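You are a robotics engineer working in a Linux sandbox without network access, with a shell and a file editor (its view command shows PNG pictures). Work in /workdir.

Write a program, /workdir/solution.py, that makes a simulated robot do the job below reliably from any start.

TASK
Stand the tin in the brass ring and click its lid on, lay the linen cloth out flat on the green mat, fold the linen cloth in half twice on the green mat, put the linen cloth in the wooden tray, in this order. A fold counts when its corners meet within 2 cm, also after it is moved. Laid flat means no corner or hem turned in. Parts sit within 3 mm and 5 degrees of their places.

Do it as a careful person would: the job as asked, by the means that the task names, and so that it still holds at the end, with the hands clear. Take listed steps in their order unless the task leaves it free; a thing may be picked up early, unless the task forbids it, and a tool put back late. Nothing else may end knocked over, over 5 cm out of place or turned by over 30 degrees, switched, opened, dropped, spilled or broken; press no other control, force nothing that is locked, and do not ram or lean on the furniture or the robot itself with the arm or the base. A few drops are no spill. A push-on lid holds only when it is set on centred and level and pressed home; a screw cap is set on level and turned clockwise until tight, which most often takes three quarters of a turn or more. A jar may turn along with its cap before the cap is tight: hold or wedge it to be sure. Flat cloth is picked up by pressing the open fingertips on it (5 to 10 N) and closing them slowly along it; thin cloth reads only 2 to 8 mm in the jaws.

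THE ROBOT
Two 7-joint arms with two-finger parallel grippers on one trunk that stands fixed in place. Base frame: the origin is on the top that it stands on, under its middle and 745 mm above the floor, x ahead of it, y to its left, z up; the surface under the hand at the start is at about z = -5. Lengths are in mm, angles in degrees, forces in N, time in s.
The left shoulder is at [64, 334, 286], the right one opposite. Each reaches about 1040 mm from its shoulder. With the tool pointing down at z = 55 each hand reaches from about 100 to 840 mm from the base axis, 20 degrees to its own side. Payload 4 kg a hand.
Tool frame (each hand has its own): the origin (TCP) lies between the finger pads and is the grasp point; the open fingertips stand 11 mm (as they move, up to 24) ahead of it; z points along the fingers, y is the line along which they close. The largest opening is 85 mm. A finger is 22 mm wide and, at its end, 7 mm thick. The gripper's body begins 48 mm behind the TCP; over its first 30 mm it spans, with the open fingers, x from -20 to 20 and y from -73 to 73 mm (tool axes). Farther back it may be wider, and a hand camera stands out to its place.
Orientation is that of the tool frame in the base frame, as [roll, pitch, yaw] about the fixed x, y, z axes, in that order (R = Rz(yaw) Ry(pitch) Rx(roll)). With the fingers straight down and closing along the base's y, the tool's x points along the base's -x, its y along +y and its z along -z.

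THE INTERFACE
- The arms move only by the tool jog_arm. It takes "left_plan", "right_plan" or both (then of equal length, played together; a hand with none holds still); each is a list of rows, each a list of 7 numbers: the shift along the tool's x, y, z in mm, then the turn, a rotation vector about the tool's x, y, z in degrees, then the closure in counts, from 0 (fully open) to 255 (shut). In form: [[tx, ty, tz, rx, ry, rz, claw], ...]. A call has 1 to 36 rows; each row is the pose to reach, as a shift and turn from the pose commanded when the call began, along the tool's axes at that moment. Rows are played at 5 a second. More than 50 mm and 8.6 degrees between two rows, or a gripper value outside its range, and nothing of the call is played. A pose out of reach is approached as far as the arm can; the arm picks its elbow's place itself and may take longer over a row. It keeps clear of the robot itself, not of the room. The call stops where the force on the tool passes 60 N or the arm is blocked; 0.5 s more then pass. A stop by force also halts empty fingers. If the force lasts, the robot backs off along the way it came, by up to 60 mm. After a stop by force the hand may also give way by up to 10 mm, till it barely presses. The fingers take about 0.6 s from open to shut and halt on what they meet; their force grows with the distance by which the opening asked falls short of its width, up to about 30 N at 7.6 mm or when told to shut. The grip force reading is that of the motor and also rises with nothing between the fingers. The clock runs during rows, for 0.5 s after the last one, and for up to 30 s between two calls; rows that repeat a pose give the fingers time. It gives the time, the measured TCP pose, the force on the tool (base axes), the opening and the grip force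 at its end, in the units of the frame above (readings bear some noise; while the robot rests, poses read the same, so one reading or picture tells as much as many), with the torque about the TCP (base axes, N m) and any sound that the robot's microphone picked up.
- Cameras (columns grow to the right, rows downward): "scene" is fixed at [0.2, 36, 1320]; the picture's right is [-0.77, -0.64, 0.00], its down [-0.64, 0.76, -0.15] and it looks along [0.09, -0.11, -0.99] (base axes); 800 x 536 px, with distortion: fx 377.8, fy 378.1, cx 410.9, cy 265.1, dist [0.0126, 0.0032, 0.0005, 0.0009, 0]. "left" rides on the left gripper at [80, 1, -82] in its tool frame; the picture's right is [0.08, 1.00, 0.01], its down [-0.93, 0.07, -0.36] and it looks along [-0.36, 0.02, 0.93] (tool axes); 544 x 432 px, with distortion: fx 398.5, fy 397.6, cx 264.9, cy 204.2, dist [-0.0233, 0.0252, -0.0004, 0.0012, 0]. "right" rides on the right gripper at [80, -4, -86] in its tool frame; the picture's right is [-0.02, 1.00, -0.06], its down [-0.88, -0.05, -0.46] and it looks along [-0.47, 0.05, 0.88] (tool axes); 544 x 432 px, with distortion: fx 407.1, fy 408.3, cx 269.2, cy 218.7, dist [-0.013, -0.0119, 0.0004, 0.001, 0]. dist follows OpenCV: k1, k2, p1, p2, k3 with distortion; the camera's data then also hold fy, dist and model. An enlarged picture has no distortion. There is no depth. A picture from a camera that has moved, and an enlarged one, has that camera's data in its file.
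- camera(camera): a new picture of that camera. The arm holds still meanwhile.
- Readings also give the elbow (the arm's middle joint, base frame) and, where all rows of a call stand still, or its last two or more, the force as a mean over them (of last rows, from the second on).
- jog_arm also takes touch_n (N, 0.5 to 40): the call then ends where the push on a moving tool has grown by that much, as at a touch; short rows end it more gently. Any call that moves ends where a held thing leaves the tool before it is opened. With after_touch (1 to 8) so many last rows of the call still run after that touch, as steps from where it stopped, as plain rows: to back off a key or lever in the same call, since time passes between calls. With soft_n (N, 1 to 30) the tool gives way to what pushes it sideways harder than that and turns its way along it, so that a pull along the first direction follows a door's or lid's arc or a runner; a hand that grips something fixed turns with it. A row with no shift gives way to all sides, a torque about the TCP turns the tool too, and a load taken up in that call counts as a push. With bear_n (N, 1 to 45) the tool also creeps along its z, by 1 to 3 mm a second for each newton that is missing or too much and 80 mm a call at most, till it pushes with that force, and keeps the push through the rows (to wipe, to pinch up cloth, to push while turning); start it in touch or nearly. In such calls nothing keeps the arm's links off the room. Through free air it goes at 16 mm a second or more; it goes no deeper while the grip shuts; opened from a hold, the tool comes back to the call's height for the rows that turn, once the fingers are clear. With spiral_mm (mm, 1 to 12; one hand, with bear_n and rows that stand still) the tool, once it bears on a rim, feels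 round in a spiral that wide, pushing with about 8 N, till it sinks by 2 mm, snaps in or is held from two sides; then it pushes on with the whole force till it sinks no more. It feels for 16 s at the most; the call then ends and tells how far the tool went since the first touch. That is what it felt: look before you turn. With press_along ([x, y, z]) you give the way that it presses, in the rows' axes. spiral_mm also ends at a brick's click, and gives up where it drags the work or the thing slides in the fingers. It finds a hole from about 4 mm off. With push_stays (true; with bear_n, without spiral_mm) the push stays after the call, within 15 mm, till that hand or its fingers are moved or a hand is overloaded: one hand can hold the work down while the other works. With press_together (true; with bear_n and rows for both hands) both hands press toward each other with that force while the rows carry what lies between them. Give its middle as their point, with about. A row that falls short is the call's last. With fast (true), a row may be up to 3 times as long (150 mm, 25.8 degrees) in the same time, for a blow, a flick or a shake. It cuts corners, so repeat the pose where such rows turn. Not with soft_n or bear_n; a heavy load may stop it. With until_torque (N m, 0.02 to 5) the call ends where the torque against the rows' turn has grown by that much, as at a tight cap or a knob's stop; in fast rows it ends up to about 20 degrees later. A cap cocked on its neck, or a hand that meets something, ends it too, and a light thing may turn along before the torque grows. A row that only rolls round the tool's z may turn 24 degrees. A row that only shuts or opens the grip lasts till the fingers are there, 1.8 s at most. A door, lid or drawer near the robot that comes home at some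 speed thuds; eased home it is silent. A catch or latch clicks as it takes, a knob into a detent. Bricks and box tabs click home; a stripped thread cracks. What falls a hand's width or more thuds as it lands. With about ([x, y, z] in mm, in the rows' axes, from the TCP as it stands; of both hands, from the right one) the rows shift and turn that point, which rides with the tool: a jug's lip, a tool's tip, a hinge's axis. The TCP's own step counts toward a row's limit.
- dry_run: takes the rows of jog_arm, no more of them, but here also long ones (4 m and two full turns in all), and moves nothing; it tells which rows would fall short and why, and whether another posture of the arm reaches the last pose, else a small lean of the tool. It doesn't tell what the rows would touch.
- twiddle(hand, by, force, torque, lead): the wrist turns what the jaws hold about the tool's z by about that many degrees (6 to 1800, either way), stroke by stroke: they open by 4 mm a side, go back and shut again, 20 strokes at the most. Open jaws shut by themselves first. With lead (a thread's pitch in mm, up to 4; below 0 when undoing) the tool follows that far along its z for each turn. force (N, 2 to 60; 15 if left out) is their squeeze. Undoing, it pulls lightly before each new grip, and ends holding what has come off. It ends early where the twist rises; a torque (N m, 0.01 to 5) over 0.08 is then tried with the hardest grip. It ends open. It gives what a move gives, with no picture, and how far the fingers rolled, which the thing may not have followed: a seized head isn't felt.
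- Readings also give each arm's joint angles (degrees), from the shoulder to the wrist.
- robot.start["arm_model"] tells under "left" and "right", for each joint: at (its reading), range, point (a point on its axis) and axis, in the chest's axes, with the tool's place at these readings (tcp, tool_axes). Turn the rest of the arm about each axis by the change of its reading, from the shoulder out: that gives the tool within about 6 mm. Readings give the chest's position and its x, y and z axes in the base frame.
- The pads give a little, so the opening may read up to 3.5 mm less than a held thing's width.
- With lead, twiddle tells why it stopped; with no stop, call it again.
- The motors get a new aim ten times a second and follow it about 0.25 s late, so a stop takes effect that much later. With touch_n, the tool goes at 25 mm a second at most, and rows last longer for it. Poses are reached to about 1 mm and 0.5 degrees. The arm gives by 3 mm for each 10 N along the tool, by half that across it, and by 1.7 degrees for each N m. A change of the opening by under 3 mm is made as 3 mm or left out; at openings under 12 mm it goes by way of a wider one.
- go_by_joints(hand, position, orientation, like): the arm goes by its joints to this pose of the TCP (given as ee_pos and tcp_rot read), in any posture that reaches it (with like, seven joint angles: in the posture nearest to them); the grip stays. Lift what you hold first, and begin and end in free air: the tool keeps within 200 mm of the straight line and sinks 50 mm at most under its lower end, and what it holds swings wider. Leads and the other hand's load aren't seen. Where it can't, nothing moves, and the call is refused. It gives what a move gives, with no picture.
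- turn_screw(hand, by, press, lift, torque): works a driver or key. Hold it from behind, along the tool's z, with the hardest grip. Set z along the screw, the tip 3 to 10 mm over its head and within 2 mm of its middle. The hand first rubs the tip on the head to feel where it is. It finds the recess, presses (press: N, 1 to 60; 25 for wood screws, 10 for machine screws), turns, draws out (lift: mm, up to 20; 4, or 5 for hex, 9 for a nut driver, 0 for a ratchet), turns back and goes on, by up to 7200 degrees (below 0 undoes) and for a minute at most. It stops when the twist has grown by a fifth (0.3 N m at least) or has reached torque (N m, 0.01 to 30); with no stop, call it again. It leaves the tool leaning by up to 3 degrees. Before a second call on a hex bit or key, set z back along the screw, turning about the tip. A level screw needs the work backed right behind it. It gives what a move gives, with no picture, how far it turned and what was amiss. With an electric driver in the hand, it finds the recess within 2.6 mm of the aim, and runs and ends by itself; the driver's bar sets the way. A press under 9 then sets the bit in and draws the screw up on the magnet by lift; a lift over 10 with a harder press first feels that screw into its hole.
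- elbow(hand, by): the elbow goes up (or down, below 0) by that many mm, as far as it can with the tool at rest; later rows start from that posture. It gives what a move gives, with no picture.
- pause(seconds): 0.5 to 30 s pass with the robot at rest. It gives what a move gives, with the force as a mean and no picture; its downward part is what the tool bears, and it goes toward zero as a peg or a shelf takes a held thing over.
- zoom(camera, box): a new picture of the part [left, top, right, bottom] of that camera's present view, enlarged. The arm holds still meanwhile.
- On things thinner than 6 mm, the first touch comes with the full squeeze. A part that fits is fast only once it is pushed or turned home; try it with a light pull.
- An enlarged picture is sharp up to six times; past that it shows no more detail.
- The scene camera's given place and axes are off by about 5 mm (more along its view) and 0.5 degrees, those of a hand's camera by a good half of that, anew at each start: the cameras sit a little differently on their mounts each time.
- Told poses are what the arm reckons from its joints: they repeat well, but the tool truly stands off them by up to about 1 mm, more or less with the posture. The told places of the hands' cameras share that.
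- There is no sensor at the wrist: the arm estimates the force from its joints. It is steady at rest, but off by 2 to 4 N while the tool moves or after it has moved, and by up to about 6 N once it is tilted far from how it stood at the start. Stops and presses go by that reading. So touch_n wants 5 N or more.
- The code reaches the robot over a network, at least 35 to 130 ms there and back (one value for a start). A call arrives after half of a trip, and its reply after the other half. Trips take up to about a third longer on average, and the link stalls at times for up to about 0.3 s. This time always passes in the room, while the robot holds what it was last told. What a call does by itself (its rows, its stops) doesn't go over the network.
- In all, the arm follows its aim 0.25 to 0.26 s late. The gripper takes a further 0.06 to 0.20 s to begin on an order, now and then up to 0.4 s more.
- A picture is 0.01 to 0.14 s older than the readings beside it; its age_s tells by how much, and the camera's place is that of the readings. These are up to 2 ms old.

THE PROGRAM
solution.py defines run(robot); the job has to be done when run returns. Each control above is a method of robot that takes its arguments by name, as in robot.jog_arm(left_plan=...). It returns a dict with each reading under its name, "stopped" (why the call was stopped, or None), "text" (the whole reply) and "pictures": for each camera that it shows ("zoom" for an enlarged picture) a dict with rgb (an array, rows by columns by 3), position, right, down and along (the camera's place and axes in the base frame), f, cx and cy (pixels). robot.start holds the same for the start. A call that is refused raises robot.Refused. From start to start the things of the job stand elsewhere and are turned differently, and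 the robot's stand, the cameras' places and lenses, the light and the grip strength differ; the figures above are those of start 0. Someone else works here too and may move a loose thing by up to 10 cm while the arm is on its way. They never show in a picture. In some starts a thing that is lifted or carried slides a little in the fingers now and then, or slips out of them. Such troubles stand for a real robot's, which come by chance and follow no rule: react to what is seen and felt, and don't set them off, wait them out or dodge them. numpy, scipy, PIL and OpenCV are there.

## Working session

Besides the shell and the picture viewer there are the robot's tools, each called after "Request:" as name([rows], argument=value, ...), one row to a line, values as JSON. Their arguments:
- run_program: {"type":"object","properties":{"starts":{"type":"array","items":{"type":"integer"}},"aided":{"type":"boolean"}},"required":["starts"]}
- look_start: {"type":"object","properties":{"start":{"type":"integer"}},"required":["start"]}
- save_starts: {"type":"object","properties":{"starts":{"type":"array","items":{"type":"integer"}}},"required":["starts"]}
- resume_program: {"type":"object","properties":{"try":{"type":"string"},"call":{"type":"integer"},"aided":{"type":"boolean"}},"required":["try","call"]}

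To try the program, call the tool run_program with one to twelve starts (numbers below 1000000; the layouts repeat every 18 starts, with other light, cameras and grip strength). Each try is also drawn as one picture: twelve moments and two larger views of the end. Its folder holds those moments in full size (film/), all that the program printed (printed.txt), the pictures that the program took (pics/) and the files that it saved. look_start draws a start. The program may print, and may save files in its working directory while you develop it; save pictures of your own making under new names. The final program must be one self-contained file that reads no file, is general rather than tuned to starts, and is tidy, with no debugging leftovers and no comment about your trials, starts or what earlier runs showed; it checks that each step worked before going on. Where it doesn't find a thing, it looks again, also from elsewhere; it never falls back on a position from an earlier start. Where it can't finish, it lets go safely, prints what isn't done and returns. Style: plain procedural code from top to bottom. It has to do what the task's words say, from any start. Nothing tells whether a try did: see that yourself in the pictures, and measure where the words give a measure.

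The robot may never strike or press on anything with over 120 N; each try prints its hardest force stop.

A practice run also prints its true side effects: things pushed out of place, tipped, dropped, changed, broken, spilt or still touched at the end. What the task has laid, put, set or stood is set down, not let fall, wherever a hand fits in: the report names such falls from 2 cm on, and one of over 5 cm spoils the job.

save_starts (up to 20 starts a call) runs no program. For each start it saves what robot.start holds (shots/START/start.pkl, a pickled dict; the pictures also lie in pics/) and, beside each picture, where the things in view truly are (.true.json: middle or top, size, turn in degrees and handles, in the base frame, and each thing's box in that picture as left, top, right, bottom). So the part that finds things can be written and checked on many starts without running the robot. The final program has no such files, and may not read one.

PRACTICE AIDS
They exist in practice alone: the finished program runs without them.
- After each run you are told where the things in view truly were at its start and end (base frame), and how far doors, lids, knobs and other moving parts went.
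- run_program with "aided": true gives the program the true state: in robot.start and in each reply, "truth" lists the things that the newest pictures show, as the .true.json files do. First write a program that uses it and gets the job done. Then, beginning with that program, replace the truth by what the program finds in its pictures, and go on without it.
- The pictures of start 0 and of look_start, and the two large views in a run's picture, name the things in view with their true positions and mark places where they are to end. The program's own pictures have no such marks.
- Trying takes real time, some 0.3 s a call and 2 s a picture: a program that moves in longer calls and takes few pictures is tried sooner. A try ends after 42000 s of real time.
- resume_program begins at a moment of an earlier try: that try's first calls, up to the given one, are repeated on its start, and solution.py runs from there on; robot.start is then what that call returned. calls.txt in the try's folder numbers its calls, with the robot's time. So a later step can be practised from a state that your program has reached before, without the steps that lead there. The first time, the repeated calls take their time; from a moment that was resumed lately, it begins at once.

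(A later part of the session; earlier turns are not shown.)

```bash
cd /workdir; ls; ls src dev | head -150; wc -l src/*.py; cat dev/final.py; cat dev/guard.py
```

```text
__pycache__
dev
out
pics
runs
shots
solution.py
src
src_026
src_045
src_048
src_052
src_053
src_055
src_058
src_063
src_078
src_079
src_087
src_090
src_100
src_101
src_102
start0
dev:
aid.py
b.sh
base.py
cl.py
cl2.py
cl_view.py
corner.py
crop.py
ds.py
e.py
e1.py
e10.py
e11.py
e12.py
e13.py
e14.py
e15.py
e16.py
e17.py
e18.py
e19.py
e2.py
e20.py
e21.py
e22.py
e23.py
e24.py
e25.py
e26.py
e27.py
e28.py
e29.py
e3.py
e30.py
e31.py
e32.py
e33.py
e34.py
e35.py
e36.py
e37.py
e38.py
e39.py
e4.py
e40.py
e41.py
e42.py
e43.py
e44.py
e45.py
e46.py
e47.py
e5.py
e6.py
e7.py
e8.py
e9.py
ed.py
f2.pkl
fin.sh
final.py
fl.py
flats.pkl
flatv.py
folds.py
g.py
geo.py
geo2.py
geo3.py
geo4.py
guard.py
gv.sh
kink.py
lay.py
layouts.pkl
lays.py
lib.py
lint.py
lv.sh
m1.py
m2.py
mont.py
multi.py
p1.py
pics.py
pk.py
pr.py
pv.py
raw.py
raw2.py
seq.py
sh2.py
sh3.py
short.sh
show.py
snaps.py
solution_102.py
stack.py
sum.sh
t1.py
t10.py
t11.py
t12.py
t13.py
t14.py
t15.py
t16.py
t17.py
t18.py
t19.py
t2.py
t20.py
t21.py
t22.py
t23.py
t24.py
t25.py
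t26.py
t27.py
t28.py
t29.py
t3.py
t30.py
t31.py
t32.py
t33.py
t34.py
t35.py
t36.py
t37.py
t38.py
t39.sh
t4.py
t40.py
t41.py
t42.py
t43.py
t44.py
t45.py
t46.py
t47.py
t48.py
t49.py
t5.py
t50.py
t51.py
t52.py
t53.py
t54.py
  293 src/a_core.py
  267 src/b_vision.py
  269 src/c_tin.py
  209 src/d_clothsee.py
  540 src/e_cloth.py
  326 src/f_fold.py
   55 src/y_run.py
   83 src/z_dev.py
 2042 total
# builds the final file from src without the development lines
import ast, glob, re, sys
text=''.join(open(f).read() for f in sorted(glob.glob('/workdir/src/*.py')) if 'z_dev' not in f)
lines=text.split('\n'); drop=set()
for node in ast.walk(ast.parse(text)):
    dev=isinstance(node,ast.Expr) and isinstance(node.value,ast.Call) and isinstance(node.value.func,ast.Name) and re.match(r'log(_|$)',node.value.func.id)
    dev=dev or isinstance(node,ast.Assign) and isinstance(node.targets[0],ast.Name) and node.targets[0].id.startswith('log_')
    if dev:
        assert lines[node.lineno-1].strip().startswith('log') or lines[node.lineno-1].endswith('# dev'), lines[node.lineno-1]
        drop|=set(range(node.lineno-1,node.end_lineno))
out='\n'.join(l for k,l in enumerate(lines) if k not in drop and not l.endswith('# dev')).rstrip()+'\n'
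out=out.replace('except Mishap as mishap:','except Mishap:')
ast.parse(out); assert not re.search(r'(?<!np\.)\blog(_\w+)?\(',out) and 'truth' not in out
open(sys.argv[1] if len(sys.argv)>1 else '/workdir/solution.py','w').write(out); print(out.count('\n'),'lines, longest',max(map(len,out.split('\n'))))
_run = run
def run(robot):
    import traceback
    try: _run(robot)
    except Exception: log('CRASH', traceback.format_exc()[-900:])
    log_hand('END')
```

```bash
cd /workdir; cat src/a_core.py src/y_run.py src/z_dev.py
```

```text
"""Stand the tin in the ring and click its lid on, spread the cloth, fold it twice and lay it in the tray.

A pose is an array [x, y, z, yaw, lean x, lean y, claw] in the base frame. The lean is the way and the
angle by which the fingers point off the vertical; the jaws close across the direction of the yaw.
On the table, `u` runs along the mat away from the tray and `v` across it toward its free front edge.
"""
from contextlib import suppress
from itertools import permutations, product

import cv2
import numpy as np
from scipy import ndimage
from scipy.optimize import least_squares
from scipy.signal import find_peaks
from scipy.spatial.transform import Rotation

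HANDS = ('left', 'right')
FOOT = {'left': np.array([60., 330.]), 'right': np.array([60., -330.])}
SHOULDER_Z, UPPER_ARM, FOREARM, WRIST_TO_TCP = 286., 421., 314.5, 309.5

S = {}  # what is known at present about the robot and the table


class GiveUp(Exception):
    """A step could not be brought to its end."""


class Mishap(GiveUp):
    """A move failed, or the cloth slipped or came to lie badly. The work on the cloth can begin again after that."""


# ---------------------------------------------------------------- geometry

def length(v):
    return float(np.linalg.norm(v))


def unit(v):
    return np.asarray(v, float) / (length(v) + 1e-12)


def heading(v):
    return float(np.degrees(np.arctan2(v[1], v[0])))


def way(angle):
    return np.stack([np.cos(np.radians(angle)), np.sin(np.radians(angle))], -1)


def wrap(angle, period=360.):
    return (angle + period / 2) % period - period / 2


def cross(a, b):
    return a[..., 0] * b[..., 1] - a[..., 1] * b[..., 0]


def lifted(xy, z):
    xy = np.asarray(xy, float)
    return np.concatenate([xy, np.full(xy.shape[:-1] + (1,), z)], -1)


def spot(along, out):
    """The point that lies `along` the mat and `out` beyond its front edge."""
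    return S['u'] * along + S['v'] * (S['front'] + out)


def tool_axes(q):
    turn = Rotation.from_rotvec([q[5], -q[4], 0], degrees=True) * Rotation.from_euler('z', q[3], degrees=True)
    return turn.as_matrix() @ np.diag([-1., 1., -1.])


def yaw_and_lean(axes):
    z = axes[:, 2]
    lean = unit(z[:2]) * np.degrees(np.arctan2(length(z[:2]), -z[2]))
    upright = Rotation.from_rotvec([lean[1], -lean[0], 0], degrees=True).as_matrix().T @ axes
    return heading(-upright[:, 0]), lean


def claw(opening):
    return float(np.clip((85 - opening) * 3, 0, 255))


def tip_ahead(opening):
    """How far the fingertips stand ahead of the TCP."""
    return float(np.interp(opening, [0, 20, 35, 50, 70, 85], [23.9, 23.7, 22.6, 20.6, 16.3, 11]))


def tip_pose(xy, height, yaw, opening, lean=(0, 0)):
    """The pose with the fingertips round xy and their lowest edge at this height over the mat."""
    q = np.array([0, 0, 0, yaw, *lean, claw(opening)], float)
    axes = tool_axes(q)
    z = S['z0'] + height + 11 * abs(axes[2, 0]) + (opening / 2 + 7) * abs(axes[2, 1])
    q[:3] = lifted(xy, z) - axes[:, 2] * tip_ahead(opening)
    return q


def tip_place(q):
    return (q[:3] + tool_axes(q)[:, 2] * tip_ahead(85 - q[6] / 3))[:2]


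def wrist(q):
    return q[:3] - WRIST_TO_TCP * tool_axes(q)[:, 2]


def middle_yaw(hand, xy):
    """The yaw at which the last joint is in the middle of its range."""
    return heading(np.asarray(xy[:2]) - FOOT[hand]) + 180


def posture(hand, q):
    """The joint angles for a pose with the elbow straight up, or None if it is out of reach."""
    w = wrist(q) - lifted(FOOT[hand], SHOULDER_Z)
    a, b, d = UPPER_ARM, FOREARM, length(w)
    if not a - b < d < a + b:
        return None
    elbow = 180 - np.degrees(np.arccos((a * a + b * b - d * d) / (2 * a * b)))
    shoulder = np.degrees(np.arctan2(length(w[:2]), w[2]) - np.arccos((a * a + d * d - b * b) / (2 * a * d)))
    forearm = Rotation.from_euler('ZY', [heading(w), shoulder + elbow], degrees=True)
    rest = forearm.inv() * Rotation.from_matrix(tool_axes(q) @ np.diag([-1, -1, 1]))
    j5, j6, j7 = rest.as_euler('ZYZ', degrees=True)
    side = -1 if hand == 'left' else 1
    return np.array([side * heading(w), shoulder, 0, elbow, -side * j5, j6, -side * j7])


def in_reach(hand, q):
    j = posture(hand, q)
    return (j is not None and j[1] > -20 and 18 < j[3] < 142 and 8 < j[5] < 113 and abs(j[4]) < 150
            and abs(j[6]) < 168 and abs(q[3] - middle_yaw(hand, wrist(q))) < 185)


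def hold_pose(hand, xy, height, yaw, opening=0, lean=(0, 0)):
    """Like tip_pose, leaning toward the arm's foot or away from it as far as the reach asks."""
    outward = unit(xy - FOOT[hand])
    for slant in sorted(range(-25, 41), key=abs):
        q = tip_pose(xy, height, yaw, opening, lean + outward * slant)
        joints = posture(hand, q)
        if joints is not None and 24 < joints[3] < 140 and joints[5] < 111:
            break
    return q


def raised(hand, q, height=115):
    """A pose within reach that has the fingertips straight above those of q."""
    return hold_pose(hand, tip_place(q), height, q[3], 85 - q[6] / 3, q[4:6])


# ---------------------------------------------------------------- moving the arms

def call(control, **arguments):
    """Use one of the robot's controls, and count that."""
    S['calls'] += 1
    return getattr(S['robot'], control)(**arguments)


def pose(hand):
    """The measured pose, with the yaw unwound by the last joint and the claw as last ordered."""
    reply = S['reply']
    place = np.array(reply[hand + '_ee_pos'], float)
    axes = Rotation.from_euler('xyz', reply[hand + '_tcp_rot'], degrees=True).as_matrix()
    yaw, lean = yaw_and_lean(axes)
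    joints = reply[hand + '_joint angles']
    wound = (joints[6] + wrap(joints[4]) * np.cos(np.radians(joints[5]))) * (1 if hand == 'left' else -1)
    guess = middle_yaw(hand, place - WRIST_TO_TCP * axes[:, 2]) - wound
    return np.array([*place, guess + wrap(yaw - guess), *lean, S['claw'][hand]])


def opening(hand):
    return S['reply'][hand + '_width']


def changed(q, xy=None, height=None, rise=0, opening=None):
    """A copy of a pose, or of a hand's present pose, with some of its parts changed."""
    q = pose(q) if isinstance(q, str) else q.copy()
    if xy is not None:
        q[:2] = xy
    if height is not None:
        q[2] = S['z0'] + height
    if opening is not None:
        q[6] = claw(opening)
    q[2] += rise
    return q


def play(paths, **options):
    """Play a list of poses for one hand or both, a pose a row. Returns why it stopped early, or None."""
    count = max(map(len, paths.values()))
    begin = {hand: changed(hand, rise=-S['pressed'][hand]) for hand in paths}
    for first in range(0, count, 36):
        plans = {}
        for hand, path in paths.items():
            part = [path[min(k, len(path) - 1)] for k in range(first, min(count, first + 36))]
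            back = tool_axes(begin[hand]).T
            plans[hand + '_plan'] = [
                np.r_[back @ (q - begin[hand])[:3],
                      Rotation.from_matrix(back @ tool_axes(q)).as_rotvec(degrees=True),
                      np.clip(q[6], 0, 255)].tolist() for q in part]
            begin[hand] = part[-1]
            S['claw'][hand] = part[-1][6]
        S['reply'] = call('jog_arm', **plans, **options)
        log_reply()
        stopped = S['reply']['stopped']
        S['heard'] += str(S['reply'].get('heard', ''))
        for hand in paths:
            short = pose(hand)[2] - begin[hand][2]
            S['pressed'][hand] = short if .4 < short < 15 and not stopped and 'bear_n' not in options else 0
        if stopped:
            return stopped
    return None


def in_step(targets, step, turn):
    """Rows through the way points, such that the hands pass their way points together."""
    now = {hand: changed(hand, rise=-S['pressed'][hand]) for hand in targets[0]}
    paths = {hand: [] for hand in now}
    for target in targets:
        shifts = {hand: target[hand] - now[hand] for hand in now}
        rows = max(max(length(d[:3]) / step, (abs(d[3]) + length(d[4:6])) / turn) for d in shifts.values())
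        rows = int(rows) + 1
        for hand in now:
            paths[hand] += [now[hand] + shifts[hand] * (k + 1) / rows for k in range(rows)]
        now = target
    return paths


def move(hand, *points, step=35, **options):
    return play(in_step([{hand: q} for q in points], step, 7), **options)


def carry(targets, step=30):
    """Move through way points ({hand: pose} each) with rounded corners and gentle starts and stops."""
    paths = in_step(targets, step, 7)
    for hand, path in paths.items():
        padded = np.array([changed(hand, rise=-S['pressed'][hand])] * 4 + path + [path[-1]] * 4)
        paths[hand] = [padded[k:k + 5].mean(0) for k in range(len(padded) - 4)]
    if play(paths):
        raise Mishap('a move with the cloth was stopped')


def rise(hand):
    for _ in range(2):
        if pose(hand)[2] < S['z0'] + 115:
            move(hand, raised(hand, pose(hand)))


def jump(hand, q):
    """Take an empty hand through free air to a pose, in the arm's standard posture."""
    joints = posture(hand, q)
    if joints is None:
        raise Mishap('a pose is out of the %s arm\'s reach' % hand)
    if abs(joints[4]) > 100:
        joints[4:] = wrap(joints[4] + 180), -joints[5], wrap(joints[6] + 180)
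    rise(hand)
    angles = Rotation.from_matrix(tool_axes(q)).as_euler('xyz', degrees=True)
    try:
        S['reply'] = call('go_by_joints', hand=hand, position=q[:3].tolist(), orientation=angles.tolist(),
                          like=joints.tolist())
        S['pressed'][hand] = 0
        log_reply()
    except S['robot'].Refused:
        log('   refused', hand, q.round(), sys.exc_info()[1])
        move(hand, q)
    if abs(S['claw'][hand] - q[6]) > 1:
        play({hand: [np.r_[pose(hand)[:6], q[6]]]})


def touch_down(hand, q, beyond=8, force=5):
    """Go down onto the pose, and a little beyond it, until something is felt."""
    return move(hand, changed(q, rise=-beyond), step=2, touch_n=force) is not None


def feel(hand, goal):
    """Go toward the pose until something is felt twice at the same place. False if nothing is."""
    last = None
    for _ in range(8):
        if move(hand, goal, step=2, touch_n=5) is None:
            break
        q = pose(hand)
        log('felt', q[:3])
        if last is not None and length((q - last)[:3]) < 2:
            return True
        last = q
        move(hand, q + np.r_[unit((q - goal)[:3]) * 10, np.zeros(4)])
    return False


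def park(hand):
    xy = np.array([450., 400.]) if hand == 'left' else FOOT[hand] + way(heading(-S['u']) + 25) * 470
    middle = middle_yaw(hand, xy)
    if length(pose(hand)[:2] - xy) > 30:
        jump(hand, np.array([*xy, 230, np.clip(pose(hand)[3], middle - 90, middle + 90), 0, 0, 0]))


# ---------------------------------------------------------------- the whole job

def wake_up(robot):
    S.update({'robot': robot, 'reply': robot.start, 'z0': 0., 'mount error': np.zeros(6), 'heard': '', 'calls': 0,
              'claw': {hand: claw(robot.start[hand + '_width']) for hand in HANDS},
              'pressed': {hand: 0 for hand in HANDS},
              'dice': np.random.default_rng(0), 'fetches': 0, 'crumpled': [], 'clearest': {}, 'snags': []})
    q = pose('right')
    S['mount'] = reframed(robot.start['pictures']['right'], -tool_axes(q).T @ q[:3], tool_axes(q).T)


def survey():
    survey_mat()
    calibrate_camera()
    survey_tray('ring')
    survey_edges()


def deal_with_cloth():
    survey_tray('lid on the tin')
    S['work'] = max((corners_of(*S['tray']) @ S['u']).max() + 195, FOOT['right'] @ S['u'] - 50)
    log('WORK', S['work'])
    feel_table_edge()
    fold_and_put_away()


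def let_go_safely():
    """Set down what is still held and take both hands up."""
    if 'work' in S:
        put_down()
    for hand in HANDS:
        if claw(opening(hand) - 5) < S['claw'][hand]:
            touch_down(hand, changed(hand, height=15))
            play({hand: [changed(hand, opening=opening(hand) + 16)] * 2})
        rise(hand)


def run(robot):
    robot = Counted(robot)  # dev
    wake_up(robot)
    steps = [(survey, 'finding the mat, the tray and the ring'),
             (stand_tin_in_ring, 'standing the tin in the ring'),
             (click_lid_on, 'clicking the lid on'),
             (deal_with_cloth, 'laying the cloth flat, folding it twice and putting it in the tray')]
    try:
        while steps:
            steps[0][0]()
            steps.pop(0)
    except (GiveUp, robot.Refused) as reason:
        log('GiveUp:', reason)
        print('Stopped: %s. Not done: %s.' % (reason, '; '.join(name for _, name in steps)))
        with suppress(GiveUp, robot.Refused):
            let_go_safely()


import sys, pickle, time, os
_log = open('log.txt', 'a') if not os.environ.get('OFFLINE') else sys.stdout
_t0 = time.time(); LIMIT = 5400
def log(*a):
    if not os.environ.get('QUIET'): print(*[np.round(x, 1).tolist() if isinstance(x, np.ndarray) else round(float(x), 2) if isinstance(x, (float, np.floating)) else x for x in a], file=_log, flush=True)
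def log_reply():
    r = S['reply']
    extra = {k: v for k, v in r.items() if not k.startswith(('left_', 'right_', 'chest')) and k not in ('text', 'clock', 'truth', 'pictures') and v and 'joints allow' not in k and not k.startswith('stopped in')}
    if extra and not (len(extra) == 1 and 'as much as was asked' in str(extra)): log('   !', r['clock'], str(extra)[:260])
def log_hand(tag, *hands):
    r = S['reply']
    for h in hands or HANDS:
        log(tag, h[0], 't', r['clock'], 'rt %.0f' % (time.time() - _t0), 'call', S['robot'].calls, pose(h), 'F', r[h + '_ft_force'], 'w', r[h + '_width'], r[h + '_grip_force'], 'J', np.round(r[h + '_joint angles']).astype(int).tolist())
def log_shot(shot, reply):
    S['n'] = S.get('n', 0) + 1
    S['truth'] = reply.get('truth', [])
    state = {k: v for k, v in S.items() if k not in ('robot', 'mount', 'reply')}
    state['mount'] = {k: v for k, v in S['mount'].items() if k != 'rgb'}; state['reply'] = {k: v for k, v in S['reply'].items() if k != 'pictures'}
    pickle.dump(dict(pic=shot, tag=S.get('tag', ''), S=state, call=S['robot'].calls, last=dict(truth=S['truth'])), open('snap%02d.pkl' % S['n'], 'wb'))
    log('  snap', S['n'], S.get('tag', ''), 'call', S['robot'].calls, 't', S['reply']['clock'])
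def log_tag(t): S['tag'] = t
def truth(name, key='centre'):
    for t in S.get('truth', []):
        if t['name'] == name and key in t: return t
def log_truth(*names):
    for n in names:
        t = truth(n)
        if t: log('    TRUE', n, {k: v for k, v in t.items() if k not in ('name', 'box', 'corners')})
class Counted:
    def __init__(self, robot): self.robot = robot; self.calls = 0; self.start = robot.start; self.Refused = robot.Refused
    def __getattr__(self, name):
        def call(**kw):
            self.calls += 1
            if time.time() - _t0 > LIMIT: raise RuntimeError('dev time limit')
            return getattr(self.robot, name)(**kw)
        return call
def resume(robot, path):
    S.update(pickle.load(open(path, 'rb'))['S']); S['robot'] = Counted(robot); S['n'] = 0; S.setdefault('calls', 0); S.setdefault('clearest', {}); S.setdefault('snags', []); S.setdefault('stripe order', 1)
    r = S['reply'] = robot.start if 'left_width' in robot.start else S['robot'].pause(seconds=.5)
    S['claw'] = {h: (255 if r[h + '_width'] < 10 else claw(r[h + '_width'] - 12) if r[h + '_grip_force'] > 10 else claw(round(r[h + '_width']))) for h in HANDS}
    S['pressed'] = {h: 0 for h in HANDS}
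def uv(p): return [round(float(np.dot(p[:2], S['u']) - S['work'])), round(float(np.dot(p[:2], S['v']) - S['front']))] + [round(z - S['z0']) for z in p[2:]]
def log_cloth(cloth):
    t = truth('linen cloth')
    if t: log('CLOTH', t['lies_open'], 'top', round(t['top_z'] - S['z0']), [uv(p) for p in t['own_corners']])
    if t and cloth is not None and t['lies_open'] > .85:
        P = np.array(t['own_corners']); P = np.array([P[np.argmin(np.linalg.norm(P[:, :2] - k, axis=1))] for k in four_sides(cloth)[0]])
        log('   true', side_lengths(P[:, :2]).round(), 'skew %.0f' % skew_of(P[:, :2]), 'z', (P[:, 2] - S['z0']).round())
    if cloth is not None:
        c, wavy, blunt = four_sides(cloth)
        log('   seen', side_lengths(tips_of(cloth, c)).round(), 'skew %.0f %.0f' % (skew_of(c), skew_of(tips_of(cloth, c))), 'wavy %.1f blunt %.1f' % (wavy, blunt.max()), 'hidden', cloth['hidden'].sum(), [uv(p) for p in c])
def log_peek(cam):
    if cam == "scene": return log_zoom(tip_place(pose("left")), 200, 150)
    S['truth'] = S['robot'].camera(camera=cam).get('truth', []); log_cloth(None)
def fake_state(robot, st):
    import json
    T = sum([json.load(open(f'/workdir/shots/{st}/pics/000_{c}.true.json'))['things'] for c in ('scene', 'left', 'right')], [])
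    class R: start = pickle.load(open(f'/workdir/shots/{st}/start.pkl', 'rb'))
    wake_up(R); S['robot'] = Counted(robot); r = S['reply'] = S['robot'].pause(seconds=.5)
    S['claw'] = {h: claw(round(r[h + '_width'])) for h in HANDS}
    m = [t for t in T if t['name'] == 'green mat'][0]; t = T[0]; b = [t for t in T if t['name'] == 'wooden tray' and 'top' in t][0]
    u, v = way(m['yaw']), way(m['yaw'] - 90); c = np.array(m['top'][:2])
    S.update({'u': u, 'v': v, 'front': c @ v + 340, 'back': c @ v - 340, 'end': c @ u - 480, 'far end': c @ u + 480, 'z0': m['top'][2], 'tray': (np.array(t['centre'][:2]), t['yaw'], np.array(t['size'][:2])), 'bay': (np.array(b['top'][:2]), b['yaw'], np.array(b['size']))})
    S['work'] = max((corners_of(*S['tray']) @ S['u']).max() + 195, FOOT['right'] @ S['u'] - 50)
def log_zoom(c, rad=230, z=0):
    if 'scene' not in S: S['scene'] = {k: v for k, v in S['robot'].camera(camera='scene')['pictures']['scene'].items() if k != 'rgb'}
    px = project(S['scene'], circle(c, rad, z)); lo = np.maximum(px.min(0), 0); hi = np.minimum(px.max(0), [800, 536])
    S['truth'] = S['robot'].zoom(camera='scene', box=[int(lo[0]), int(lo[1]), int(hi[0]), int(hi[1])]).get('truth', []); log_cloth(None)
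def log_gap(square):
    t = truth('linen cloth')
    if not t: return None
    P = np.array(t['own_corners']); D = np.linalg.norm(P[:, None] - P, axis=-1)
    return round(D.max()) if square or t['lies_open'] < .35 else round(np.sort(D, 1)[:, 1].max())
def log_heights(front):
    t = truth('linen cloth')
    if t: P = np.array(t['own_corners']); return [round(P[np.argmin(np.linalg.norm(P[:, :2] - k, axis=1)), 2] - S['z0']) for k in front]
def log_corner(cloth, out, tag):
    if cloth is None: return
    c = four_sides(cloth)[0]; xy = c[np.argmax(c @ out)]; d = unit(xy - c.mean(0))
    for name, h, lean in (('outside', 170, -35),):
        log_tag(tag + name)
        try: look_at(xy - d * 20, h, 0, d * lean)
        except GiveUp: log('no view', name)
```

```bash
cd /workdir; cat src/e_cloth.py | head -330
```

```text
# ---------------------------------------------------------------- handling the cloth

CLOTH_SIDE = 338
PATIENCE = 2750  # the number of calls after which the cloth is not spread again
PINCH = 42  # the opening from which the fingertips gather a ridge of cloth
HELD = .5  # the jaws read more than this with cloth in them
SIDE = {'left': 1, 'right': -1}
HAND_BALLS = np.array([[0, 0, -60, 48], [0, 35, -60, 32], [0, -35, -60, 32], [85, 0, -90, 32],
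                       [55, 0, -160, 50], [0, 0, -250, 50]], float)


def hand_balls(q):
    return q[:3] + HAND_BALLS[:, :3] @ tool_axes(q).T


def usable(hand, q):
    """Whether the arm reaches the pose with its hand clear of the trunk and of both arms' feet."""
    posts = np.array([[15, 0], FOOT['left'], FOOT['right']])
    gaps = np.linalg.norm(hand_balls(q)[:, None, :2] - posts, axis=-1) - HAND_BALLS[:, 3:]
    return gaps.min() > 58 and in_reach(hand, q)


def arm_balls(hand, q):
    """Balls [x, y, z, radius] that cover an arm and its hand."""
    shoulder, joints = lifted(FOOT[hand], SHOULDER_Z), posture(hand, q)
    up, out = way(90 if joints is None else joints[1])
    elbow = shoulder + UPPER_ARM * np.r_[unit(wrist(q)[:2] - FOOT[hand]) * out, up]
    links = np.linspace([shoulder, elbow], [elbow, wrist(q)], 12).reshape(-1, 3)
    return np.vstack([np.c_[links, np.full(len(links), 58)], np.c_[hand_balls(q), HAND_BALLS[:, 3]]])


def balls_apart(first, second):
    return (np.linalg.norm(first[:, None, :3] - second[:, :3], axis=-1) - first[:, 3:] - second[:, 3]).min() > 25


def side_by_side(left, right):
    """Whether the arms are clear of each other, and neither reaches over the other."""
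    first, second = map(arm_balls, HANDS, (left, right))
    lines = [np.linspace(FOOT[hand], wrist(q)[:2], 25) for hand, q in zip(HANDS, (left, right))]
    return np.linalg.norm(lines[0][:, None] - lines[1], axis=-1).min() > 135 and balls_apart(first, second)


def pinch_poses(hand, xy, yaw, opening=PINCH):
    """The usable poses with both open fingertips on the mat, for this yaw and for the opposite one."""
    poses = []
    for angle in yaw + 180 * np.arange(-3, 4):
        if abs(angle - middle_yaw(hand, xy)) < 180:
            toward = way(angle) * np.sign(way(angle) @ (FOOT[hand] - xy)) * (1 if length(xy - FOOT[hand]) < 450 else -1)
            leaning = (tip_pose(xy, 0, angle, opening, toward * slant) for slant in range(0, 25, 3))
            poses.append(next((q for q in leaning if usable(hand, q) and in_reach(hand, changed(q, rise=40))), None))
    return [q for q in poses if q is not None]


def pair(middle, axis, span, height, turns=(0, 0), lean=0):
    """Both hands shut, span apart along the axis, the left one at its head and leaning out by `lean`."""
    return {hand: hold_pose(hand, middle + SIDE[hand] * way(axis) * span / 2, height, axis + turn,
                            lean=-way(axis) * lean * (hand == 'left')) for hand, turn in zip(HANDS, turns)}


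def set_down(goals):
    """Bring the fingertips down until they touch."""
    for hand in sorted(goals, reverse=True):
        jump(hand, np.r_[raised(hand, goals[hand])[:6], S['claw'][hand]])
    tops = {hand: raised(hand, q) for hand, q in goals.items()}
    play(in_step([tops] * 2 + [{hand: changed(q, rise=up) for hand, q in goals.items()} for up in (40, 20, 8)], 25, 7))
    for hand, q in goals.items():
        touch_down(hand, q)


def gathering(hand, press=2.4):
    """Rows that press the open fingertips on the cloth and shut them along it."""
    wide = 85 - S['claw'][hand] / 3
    return [changed(hand, rise=tip_ahead(w) - tip_ahead(wide) - press, opening=w)
            for w in (wide, *np.linspace(wide, 13, 5), 0, 0)]


def pinch(goals):
    set_down(goals)
    log_hand('down', *goals)
    rows = {hand: gathering(hand) for hand in goals}
    play(rows)
    log_hand('pinch', *goals)
    if min(map(opening, goals)) < HELD:
        play({hand: rows[hand][::-1] for hand in goals})
        raise Mishap('the fingers got no cloth')


def check_held(hands=HANDS):
    if min(map(opening, hands)) < HELD:
        raise Mishap('the cloth slipped out of a hand')


def let_go(axis, gap=18):
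    """Open both hands a little and draw them off the ends of the ridge that they held."""
    play({hand: [changed(hand, opening=gap)] * 2 for hand in HANDS})
    apart = {hand: raised(hand, changed(q, q[:2] + SIDE[hand] * way(axis) * 28), q[2] - S['z0'] - 8)
             for hand, q in zip(HANDS, map(pose, HANDS))}
    play(in_step([apart, {hand: raised(hand, q) for hand, q in apart.items()}], 18, 7))


def lift_off(hands=HANDS, wide=False):
    """Take the hands straight up, and open them wide on the way if that is asked."""
    tops = {hand: changed(raised(hand, pose(hand)), opening=85 if wide else None) for hand in hands}
    play(in_step([{hand: changed(hand, rise=up) for hand in hands} for up in (0, 3, 20, 45)] + [tops], 32, 7))


def drag_out(hand):
    """Hang the cloth from one hand and lay it down at full length at the place of work."""
    q = pose(hand)
    low, high = (150, 290) if hand == 'right' else (20, 220)
    yaw = np.clip(q[3], low, high)
    path = [(tip_place(q), max(q[2] - S['z0'], 50), q[3]), (spot(S['work'] - 40, -190), max(q[2], 150), yaw)]
    path += [(spot(S['work'] + along, out), height, yaw) for along, out, height in
             ((60, -160, 460), (290, -130, 460), (220, -135, 400), (-90, -160, 60), (-135, -160, 16))]
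    carry([{hand: hold_pose(hand, *point)} for point in path], 38)
    play({hand: [changed(hand, opening=50)] * 2})
    S['crumpled'] = []


def put_down():
    """After a mishap, lay down on the mat what is still held."""
    for _ in range(3):
        holding = [hand for hand in HANDS if S['claw'][hand] > 240 and opening(hand) > HELD]
        log_hand('put down')
        for hand in HANDS:
            if hand not in holding[-1:] and S['claw'][hand] > 200:
                play({hand: [changed(hand, rise=3, opening=40)] * 2})
        for hand in HANDS:
            if holding and hand != holding[-1]:
                park(hand)
        try:
            if holding:
                drag_out(holding[-1])
            return
        except Mishap:
            continue


def tray_room(xy):
    """How far a point lies outside the tray."""
    return -cv2.pointPolygonTest(np.float32(corners_of(*S['tray'])), tuple(map(float, xy)), True)


def fetch_cloth():
    """Find the cloth by its stripes, lift it clear of its neighbours by one end and take it to the place of work."""
    park('left')
    log_tag('heap')
    places = spot(S['end'], -380), spot(S['work'], -200), S['bay'][0], spot(S['end'] - 200, -380)
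    for (height, contrast), place in product(((500, .04), (380, .02)), places):
        points = find_stripes(look_at(place, height, -30), place, contrast)
        if points is not None and length(points.mean(0) - place) > 110:
            points = find_stripes(look_at(points.mean(0), height, -30), points.mean(0), contrast)
        if points is not None and len(points) > 700:
            break
    else:
        raise GiveUp('the cloth was not found')
    middle = points.mean(0)
    goal = spot(S['work'] - 80, -100) + S['dice'].normal(size=2) * 60 * S['fetches']
    S['fetches'] += 1
    for xy in points[np.argsort(np.linalg.norm(points - goal, axis=1))][20::10]:
        xy = xy + unit(middle - xy) * 14
        poses = pinch_poses('right', xy, heading(middle - xy))
        if poses and abs(tray_room(xy)) > 45:
            log('fetch', xy, middle); log_truth('linen cloth')
            grip = min(poses, key=lambda q: abs(q[3] - 220))
            pinch({'right': grip})
            upward = (xy, 60), ((xy + middle) / 2, 330)
            carry([{'right': hold_pose('right', *point, grip[3])} for point in upward], 38)
            return drag_out('right')
    raise GiveUp('the cloth lies out of reach')


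def grips_at(cloth, hand, tip, axis):
    """Pinches near a tip with both fingertips on the cloth, as (cost, pose); best is a ridge along the axis."""
    near = cloth['grid'][covered(cloth, circle(tip['at'], 70, 0)[:, :2]) & cloth['mask']]
    near = near[np.argsort(np.linalg.norm(near - tip['at'], axis=1))]
    prints = np.array([[x, y] for x in (-12, 12) for y in (-PINCH / 2 - 11, 0, PINCH / 2 + 11)])
    grips = []
    for turn in (0, 30, -30, 60, -60, 90):
        yaw = axis + turn
        fits = cloth['mask'][cells(cloth, near[:, None] + prints @ way(np.array([yaw, yaw + 90])))].all(1)
        xy = near[fits.argmax()]
        if fits.any() and min(tray_room(xy + way(yaw + 90) * y) for y in (-34, 0, 34)) > 17:
            grips += [(abs(turn) / 250 + length(xy - tip['at']) / 150 + length(q[4:6]) / 100, q)
                      for q in pinch_poses(hand, xy, yaw)]
    return grips


def hem_likeness(cloth, a, b):
    """How far the outline between two tips runs straight, and along the stripes or across them (0 to 1)."""
    count = len(cloth['edge'])
    run, first = min(((q['index'] - p['index']) % count, p['index']) for p, q in ((a, b), (b, a)))
    straight = np.clip((length(a['at'] - b['at']) / run - .8) / .15, 0, 1)
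    return cloth['with the weave'][(first + np.arange(run)) % count].mean() * straight


def can_spread(goals, turn):
    """Whether the wrists can turn far enough for the whole way over the front edge and back."""
    return all(abs(q[3] + turn - middle_yaw(hand, spot(S['work'] + SIDE[hand] * 155, out))) < 160
               for hand, q in goals.items() for out in (70, -310))


def choose_pair(cloth, tried, turn_over):
    """Pinches at the two tips that most likely are the ends of one hem, on another side than those tried in vain.

    Returns the poses, whether it looks like a whole hem, and the side of the cloth as a heading.
    """
    def trust(tip):
        crumpled = any(length(xy - tip['at']) < 75 for xy in S['crumpled'])
        return 0 if crumpled else np.interp(tip['corner'], [0, .15, 1], [.1, .8, 1])

    pairs = []
    for a, b in permutations(cloth['tips'], 2):
        apart = length(a['at'] - b['at'])
        if apart > 190:
            hem, inward = hem_likeness(cloth, a, b), leads_inward(a['at'], b['at'], cloth['middle'])
            side = heading(a['at'] - b['at']) + (-90 if inward else 90)
            whole = hem > .5 and 295 < apart < 365 and cloth['mask'].sum() > 55000
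            score = (1.2 * np.interp(hem, [.25, .55], [0, 1]) * np.interp(apart, [275, 300, 350, 375], [0, 1, 1, 0])
                     + np.interp(apart, [170, 320, 340, 460], [0, .3, .3, -1]) + .4 * hem + .8 * (trust(a) + trust(b))
                     + (-2 if turn_over else .2) * inward + whole * (.3 * inward + min(apart - 295, 28) / 30)
                     - 1.5 * sum(abs(wrap(side - other)) < 45 for other in tried) + S['dice'].normal() * .05)
            pairs.append((score, whole, side, a, b))
    best = (-99, None, False, 0)
    for score, whole, side, a, b in sorted(pairs, key=lambda entry: -entry[0]):
        axis = heading(a['at'] - b['at'])
        turn = wrap(heading(S['u']) - axis)
        if score - .4 < best[0] or abs(turn) > 135:
            continue
        grips = grips_at(cloth, 'left', a, axis), grips_at(cloth, 'right', b, axis)
        for (left_cost, left), (right_cost, right) in product(*grips):
            goals = {'left': left, 'right': right}
            twist = abs(left[3] + turn - 135) + abs(right[3] + turn - 190)
            total = score - left_cost - right_cost - abs(turn) / 500 - twist / 3000
            if total > best[0] and can_spread(goals, turn) and side_by_side(left, right):
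                best = total, goals, whole and max(abs(wrap(q[3] - axis, 180)) for q in (left, right)) < 5, side
                log_pair = (round(score, 2), round(total, 2), uv(a['at']), uv(b['at']), a['corner'], b['corner'], turn, wrap(left[3] - axis, 180), wrap(right[3] - axis, 180))
    if best[1]: log('pair', *log_pair)  # dev
    return best[1:]


def leads_inward(left, right, body):
    """Whether the cloth's body is in front of the hands once they stand side by side along the mat."""
    return cross(left - right, body - right) < 0


def shake_out(cloth):
    """Take the cloth by one tip and lay it down anew."""
    options = [(tip['corner'] + length(tip['at'] - cloth['middle']) / 200 - cost + S['dice'].normal() * .1, hand, q)
               for tip in cloth['tips'] for hand in HANDS
               for cost, q in grips_at(cloth, hand, tip, heading(tip['at'] - cloth['middle']))]
    if not options:
        return fetch_cloth()
    _, hand, q = max(options, key=lambda option: option[0])
    log('shake', hand, q)
    if hand == 'left':
        park('right')
    pinch({hand: q})
    drag_out(hand)


def held_span():
    return length(tip_place(pose('left')) - tip_place(pose('right')))


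def hang(goals):
    """Lift the cloth by two pinches and draw it gently taut between them. Returns their span and the hands' turns."""
    def pull():
        return (np.array(S['reply']['right_ft_force']) - S['reply']['left_ft_force'])[:2] @ S['u']

    pinch(goals)
    left, right = tip_place(goals['left']), tip_place(goals['right'])
    middle, span, square = (left + right) / 2, length(left - right) - 8, heading(S['u'])
    axis = square - wrap(square - heading(left - right))
    turns = [goals[hand][3] - axis for hand in HANDS]
    air = spot(S['work'], -140)
    carry([pair(middle, axis, span, 40, turns)]
          + [pair(middle + (air - middle) * t, axis + (square - axis) * t, span, 130 + 210 * min(1, 1.5 * t), turns)
             for t in np.linspace(0, 1, 7)], 40)
    pulls = [pull()]
    while span < 400 and pulls[-1] < np.median(pulls[-6:-1] or pulls) + 4:
        check_held()
        span += 8
        if play(in_step([pair(air, square, span, 340, turns)], 20, 7)):
            raise Mishap('the cloth was pulled out of a hand')
        pulls.append(pull())
    check_held()
    log('pulls', np.array(pulls))
    return held_span() - 10, turns


def stroking(hand, reach):
    """Rows that open the shut jaws on the cloth: one fingertip holds it down while the other strokes it by `reach`."""
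    q = pose(hand)
    return [changed(q, q[:2] + unit(reach) * w / 2, opening=w, rise=tip_ahead(w) - tip_ahead(0) - 1.5)
            for w in (0, *np.linspace(13, length(reach), 7))]


def smooth_ridges():
    """Stroke out the two pinched ridges toward the rear."""
    for hand in HANDS:
        touch_down(hand, changed(hand, rise=-8))
    play({hand: stroking(hand, (PINCH + 3) * (SIDE[hand] * S['u'] / 10 - S['v'])) for hand in HANDS})
    lift_off(wide=True)


def lay_inward(span, turns, by_hem):
    """Let the cloth hang beyond the table's edge and draw it in over it, which wipes its trailing part flat."""
    square = heading(S['u'])
    along = max(S['work'], (corners_of(*S['tray']) @ S['u']).max() + span / 2 + 35)

    def at(out, height):
        return pair(spot(along, out), square, span, height, turns)

    last = next((out for out in range(-302, -150, 10) if all(usable(*entry) for entry in at(out, 8).items())), -150)
    rest, height = at(last, 8), 55 if by_hem or span > 330 else 110
    for hand, q in rest.items():
        for level in pinch_poses(hand, tip_place(q) - S['v'] * PINCH / 2, q[3]):
            if by_hem and abs(level[3] - q[3]) < 1:
                rest[hand] = tip_pose(tip_place(q), 8, q[3], 0, level[4:6])
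    carry([at(70, 330), at(70, height + 15), at(-100, height), at(last + 10, height), at(last - 2, 25), rest], 30)
    check_held()
    S['crumpled'] = [] if by_hem else [tip_place(q) for q in rest.values()]
    smooth_ridges() if by_hem else let_go(square, 36)


def lay_outward(span, turns, beyond):
    """Lay the cloth down toward the front and let go so far beyond the mat's edge, where the ridges fall out."""
    carry([pair(spot(S['work'], out), heading(S['u']), span, height, turns)
           for out, height in ((-305, 325), (-303, 300), (-235, 250), (beyond - 62, 45), (beyond, 14))], 26)
```

```bash
cd /workdir; cat src/e_cloth.py | tail -n +331
```

```text
    S['crumpled'] = []
    let_go(heading(S['u']), 36)


def safe_overhang(cloth, goals):
    """How far beyond the mat a held side may be let go. Cloth that unfolds there would draw the rest off the table.

    Only the front side has been wiped flat before, so at any other side all that is missing may be rolled in.
    """
    missing = CLOTH_SIDE - cloth['mask'].sum() / CLOTH_SIDE
    if min(q[:2] @ S['v'] for q in goals.values()) < cloth['middle'] @ S['v']:
        return np.clip(45 - missing, -50, 30)
    return np.interp(missing, [110, 160], [30, 5])


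def spread(cloth, goals, by_hem):
    """Hang the cloth from two points and lay it down. A held hem has to lead, or it would end folded back."""
    inward = leads_inward(tip_place(goals['left']), tip_place(goals['right']), cloth['middle'])
    span, turns = hang(goals)
    by_hem = by_hem and 275 < span < 330
    log('span', span, ('I' if inward else 'O') if by_hem else 'g')
    if by_hem and not inward:
        lay_outward(span, turns, safe_overhang(cloth, goals))
    else:
        lay_inward(span, turns, by_hem)


def slide_ways(hand, path):
    """The usable ways for a hand to follow a path, as (cost, poses, balls round the arm).

    Fingertips that glide over the cloth go with the flat of a finger ahead, or the slit between them would catch it,
    and they had better trail than dig in.
    """
    (start, press), (end, _) = path
    gliding, outward, ways = unit(end - start) * (press < 1), heading(start - FOOT[hand]), []
    leans = [slant * way(outward) for slant in range(-24, 25, 3)]
    leans += [slant * way(outward + turn) for slant in (-16, -8, 8, 16) for turn in (45, 90, 135)]
    for yaw, lean in product(heading(S['u']) + 90 * np.arange(-2, 3), leans):
        if abs(way(yaw) @ gliding) < .7:
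            poses = [tip_pose(xy, -depth, yaw, 0, lean) for xy, depth in ((start, 0), *path)]
            if all(usable(hand, changed(q, rise=up)) for q in poses[1:] for up in (0, 40)):
                cost = length(lean) + max(lean @ gliding, 0) + abs(cross(lean, gliding))
                balls = [arm_balls(hand, p) for q in poses[1:] for p in (q, raised(hand, q))]
                ways.append((cost + abs(yaw - middle_yaw(hand, start)) / 30 - SIDE[hand] * start[1] / 50, poses, balls))
    return ways


def slide(*paths):
    """Set shut fingertips on the cloth and move each along its path of (xy, depth of press). False if out of reach.

    A fingertip that should glide stops where it catches the cloth.
    """
    plans = [dict(zip(hands, both)) for hands in permutations(HANDS) for both in product(*map(slide_ways, hands, paths))]
    for plan in sorted(plans, key=lambda plan: sum(cost for cost, _, _ in plan.values())):
        if len(plan) == 1 or all(map(balls_apart, plan['left'][2], plan['right'][2])):
            break
    else:
        log('NOTE unreachable')
        return False
    plan = {hand: poses for hand, (_, poses, _) in plan.items()}
    set_down({hand: poses[0] for hand, poses in plan.items()})
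    start, end = ({hand: changed(poses[k], rise=pose(hand)[2] - poses[0][2]) for hand, poses in plan.items()}
                  for k in (1, 2))
    if paths[0][0][1] < 1:
        play({hand: [q] * 2 for hand, q in start.items()})
        glider = next(iter(plan))
        move(glider, end[glider], step=5, touch_n=7)
        if S['reply']['stopped']: log('NOTE caught %.0f' % length((pose(glider) - end[glider])[:2]))  # dev
    else:
        play(in_step([start, start, end], 7, 7))
    log_hand('slid', *plan)
    lift_off(plan, wide=True)
    return True


def drawing(xy, shift, press=1.5):
    return [(xy, press), (xy + shift, press)]


def pull_back(cloth):
    """Slide a spread cloth that reaches over the front edge back by its rear corners. False if that cannot be done."""
    inner = cloth['grid'][grown(cloth['mask'], -17)]
    if S['crumpled'] or cloth['mask'].sum() < 55000:
        return False
    rear = (inner @ S['v']).min() - S['front']
    left, right = [inner[np.argmax(inner @ (SIDE[hand] * S['u'] - S['v']))] for hand in HANDS]
    shift = spot(S['work'], min(-336, rear - 10)) - (left + right) / 2
    if length(left - right) < 190 or rear + shift @ S['v'] < -365:
        return False
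    log('pull back', uv(left), uv(right), shift @ S['v'])
    return any(slide(drawing(left, shift + (aside + 2) * S['u']), drawing(right, shift + (aside - 2) * S['u']))
               for aside in (0, -10, -20))


def pull_in(cloth):
    """Draw what hangs over the front edge up onto the mat. False if it is out of reach."""
    inner = cloth['grid'][grown(cloth['mask'], -7)]
    band = inner[inner @ S['v'] > (inner @ S['v']).max() - 40]
    left, right = (band[band @ S['u'] * side > (band @ S['u'] * side).max() - 25].mean(0) for side in (1, -1))
    log('pull in', uv(left), uv(right))
    places = (left, right) if length(left - right) > 190 else [band.mean(0)]
    return slide(*(drawing(xy, -110 * S['v']) for xy in places))


def skew_of(corners):
    return length(corners[0] - corners[2]) - length(corners[1] - corners[3])


def stroke_out(corners, end, other):
    """Hold a hem down and stroke lightly along it and off its end. That pulls it taut and turns its corner out."""
    along = unit(corners[other] - corners[end])
    inward = way(heading(along) + 90) * np.sign(cross(along, corners.mean(0) - corners[end]))
    corner = corners[end] + 17 * inward
    stroke = drawing(corner + along * 95, -along * (95 + min(17, tray_room(corner) - 17)), .3)
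    log('smooth', uv(corners[end]), uv(corners[other]))
    return any(slide(stroke, drawing(corner + along * 298 + inward * aside, 0, 8.5)) for aside in (3, 70))


def square_up(corners, skew):
    """Draw the ends of the shorter diagonal apart."""
    a, b = corners[[1, 3]] if skew > 0 else corners[[0, 2]]
    pull = unit(a - b) * (abs(skew) / 4 + 5)
    log('square', skew)
    return slide(drawing(a - unit(pull) * 45, pull, 5), drawing(b + unit(pull) * 45, -pull, 5))


def smooth(cloth, done):
    """Work on the worst fault of a nearly flat cloth that is not in the list of those done. False if none is left."""
    corners, wavy, blunt = four_sides(cloth)
    tips = tips_of(cloth, corners)
    if cloth['mask'].sum() < 99000 or wavy > 20 or blunt.max() > 25:
        return False
    strokes = []
    for end, step in product(range(4), (1, 3)):
        other = (end + step) % 4
        along, slack = unit(corners[other] - corners[end]), CLOTH_SIDE - length(tips[other] - tips[end])
        name = [round((heading(d) - heading(S['u'])) / 45) % 8 for d in (along, corners[end] - cloth['middle'])]
        if name not in done and (blunt[end] > 5 or slack > 9):
            strokes.append((2 * blunt[end] + slack + (tips[end] - corners[end]) @ along, name, end, other))
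    for _, name, end, other in sorted(strokes, reverse=True):
        done.append(name)
        if stroke_out(corners, end, other):
            return True
    if abs(skew_of(tips)) < 6 or blunt.max() > 9 or done.count('square') > 2:
        return False
    done.append('square')
    return square_up(corners, skew_of(tips))


def unevenness(cloth):
    """How far the cloth is from a full square on the open mat. Below 1, no corner or hem is turned in."""
    corners, wavy, blunt = four_sides(cloth)
    tips = tips_of(cloth, corners)
    slack = CLOTH_SIDE - side_lengths(tips).min()
    hidden = sum(tray_room(xy) > 12 for xy in cloth['edge'][cloth['hidden']])
    return max(wavy / 9, blunt.max() / 6.5, slack / 13, abs(skew_of(tips)) / 9, hidden / 15)


def leeway():
    """The checks keep a margin to what the job allows. They give it up (0 to 5 mm) as patience runs out."""
    return np.interp(S['calls'] / PATIENCE, [.5, .85], [0, 5])


def lay_flat():
    """Spread the cloth again and again, from other sides when that gains nothing, and smooth it until it lies flat.

    Each time that it comes out nearly flat, a little more of what is left is put down to its own size and waves.
    If a corner stays tucked under, the cloth is turned over, so that the corner can be stroked out.
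    """
    widest, tried, smoothed, nearly_flat = 0, [], [], 0
    while S['calls'] < PATIENCE:
        try:
            cloth = look_at_cloth(spot(S['work'], -200), 570)
            if cloth is None:
                fetch_cloth()
                continue
            area = cloth['mask'].sum()
            in_front = cloth['edge'] @ S['v'] > S['front'] - 12
            overhanging = (cloth['hidden'] & in_front).sum()
            if (cloth['hidden'] & ~in_front).mean() > .15 and area < 55000:
                fetch_cloth()
                continue
            if overhanging >= 15 and pull_back(cloth):
                continue
            if overhanging > 110 and pull_in(cloth):
                continue
            if smooth(cloth, smoothed):
                continue
            if unevenness(cloth) < min(1 + nearly_flat / 12 + leeway() / 12, 1.6):
                corners = four_sides(cloth)[0]
                S['side'] = side_lengths(corners).mean()
                S['stripe order'] = stripe_order(cloth, grown(cloth['mask'], -10))
                return corners
            if not .55 * widest < area < widest + 4000:
                widest, tried = area, []
            nearly_flat, smoothed = nearly_flat + (area > 104000), []
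            turn_over = area > 104000 and nearly_flat % 3 == 2 and four_sides(cloth)[2].max() > 11
            goals, by_hem, side = choose_pair(cloth, tried, turn_over)
            if goals and len(tried) < (12 if widest > 104000 else 7 if by_hem else 4):
                tried = [] if turn_over else tried + [side]
                spread(cloth, goals, by_hem and not turn_over)
            else:
                widest, tried = 0, []
                shake_out(cloth)
        except Mishap as mishap:
            log('MISHAP', mishap)
            put_down()
    raise GiveUp('the cloth could not be laid flat and folded neatly in time')
```

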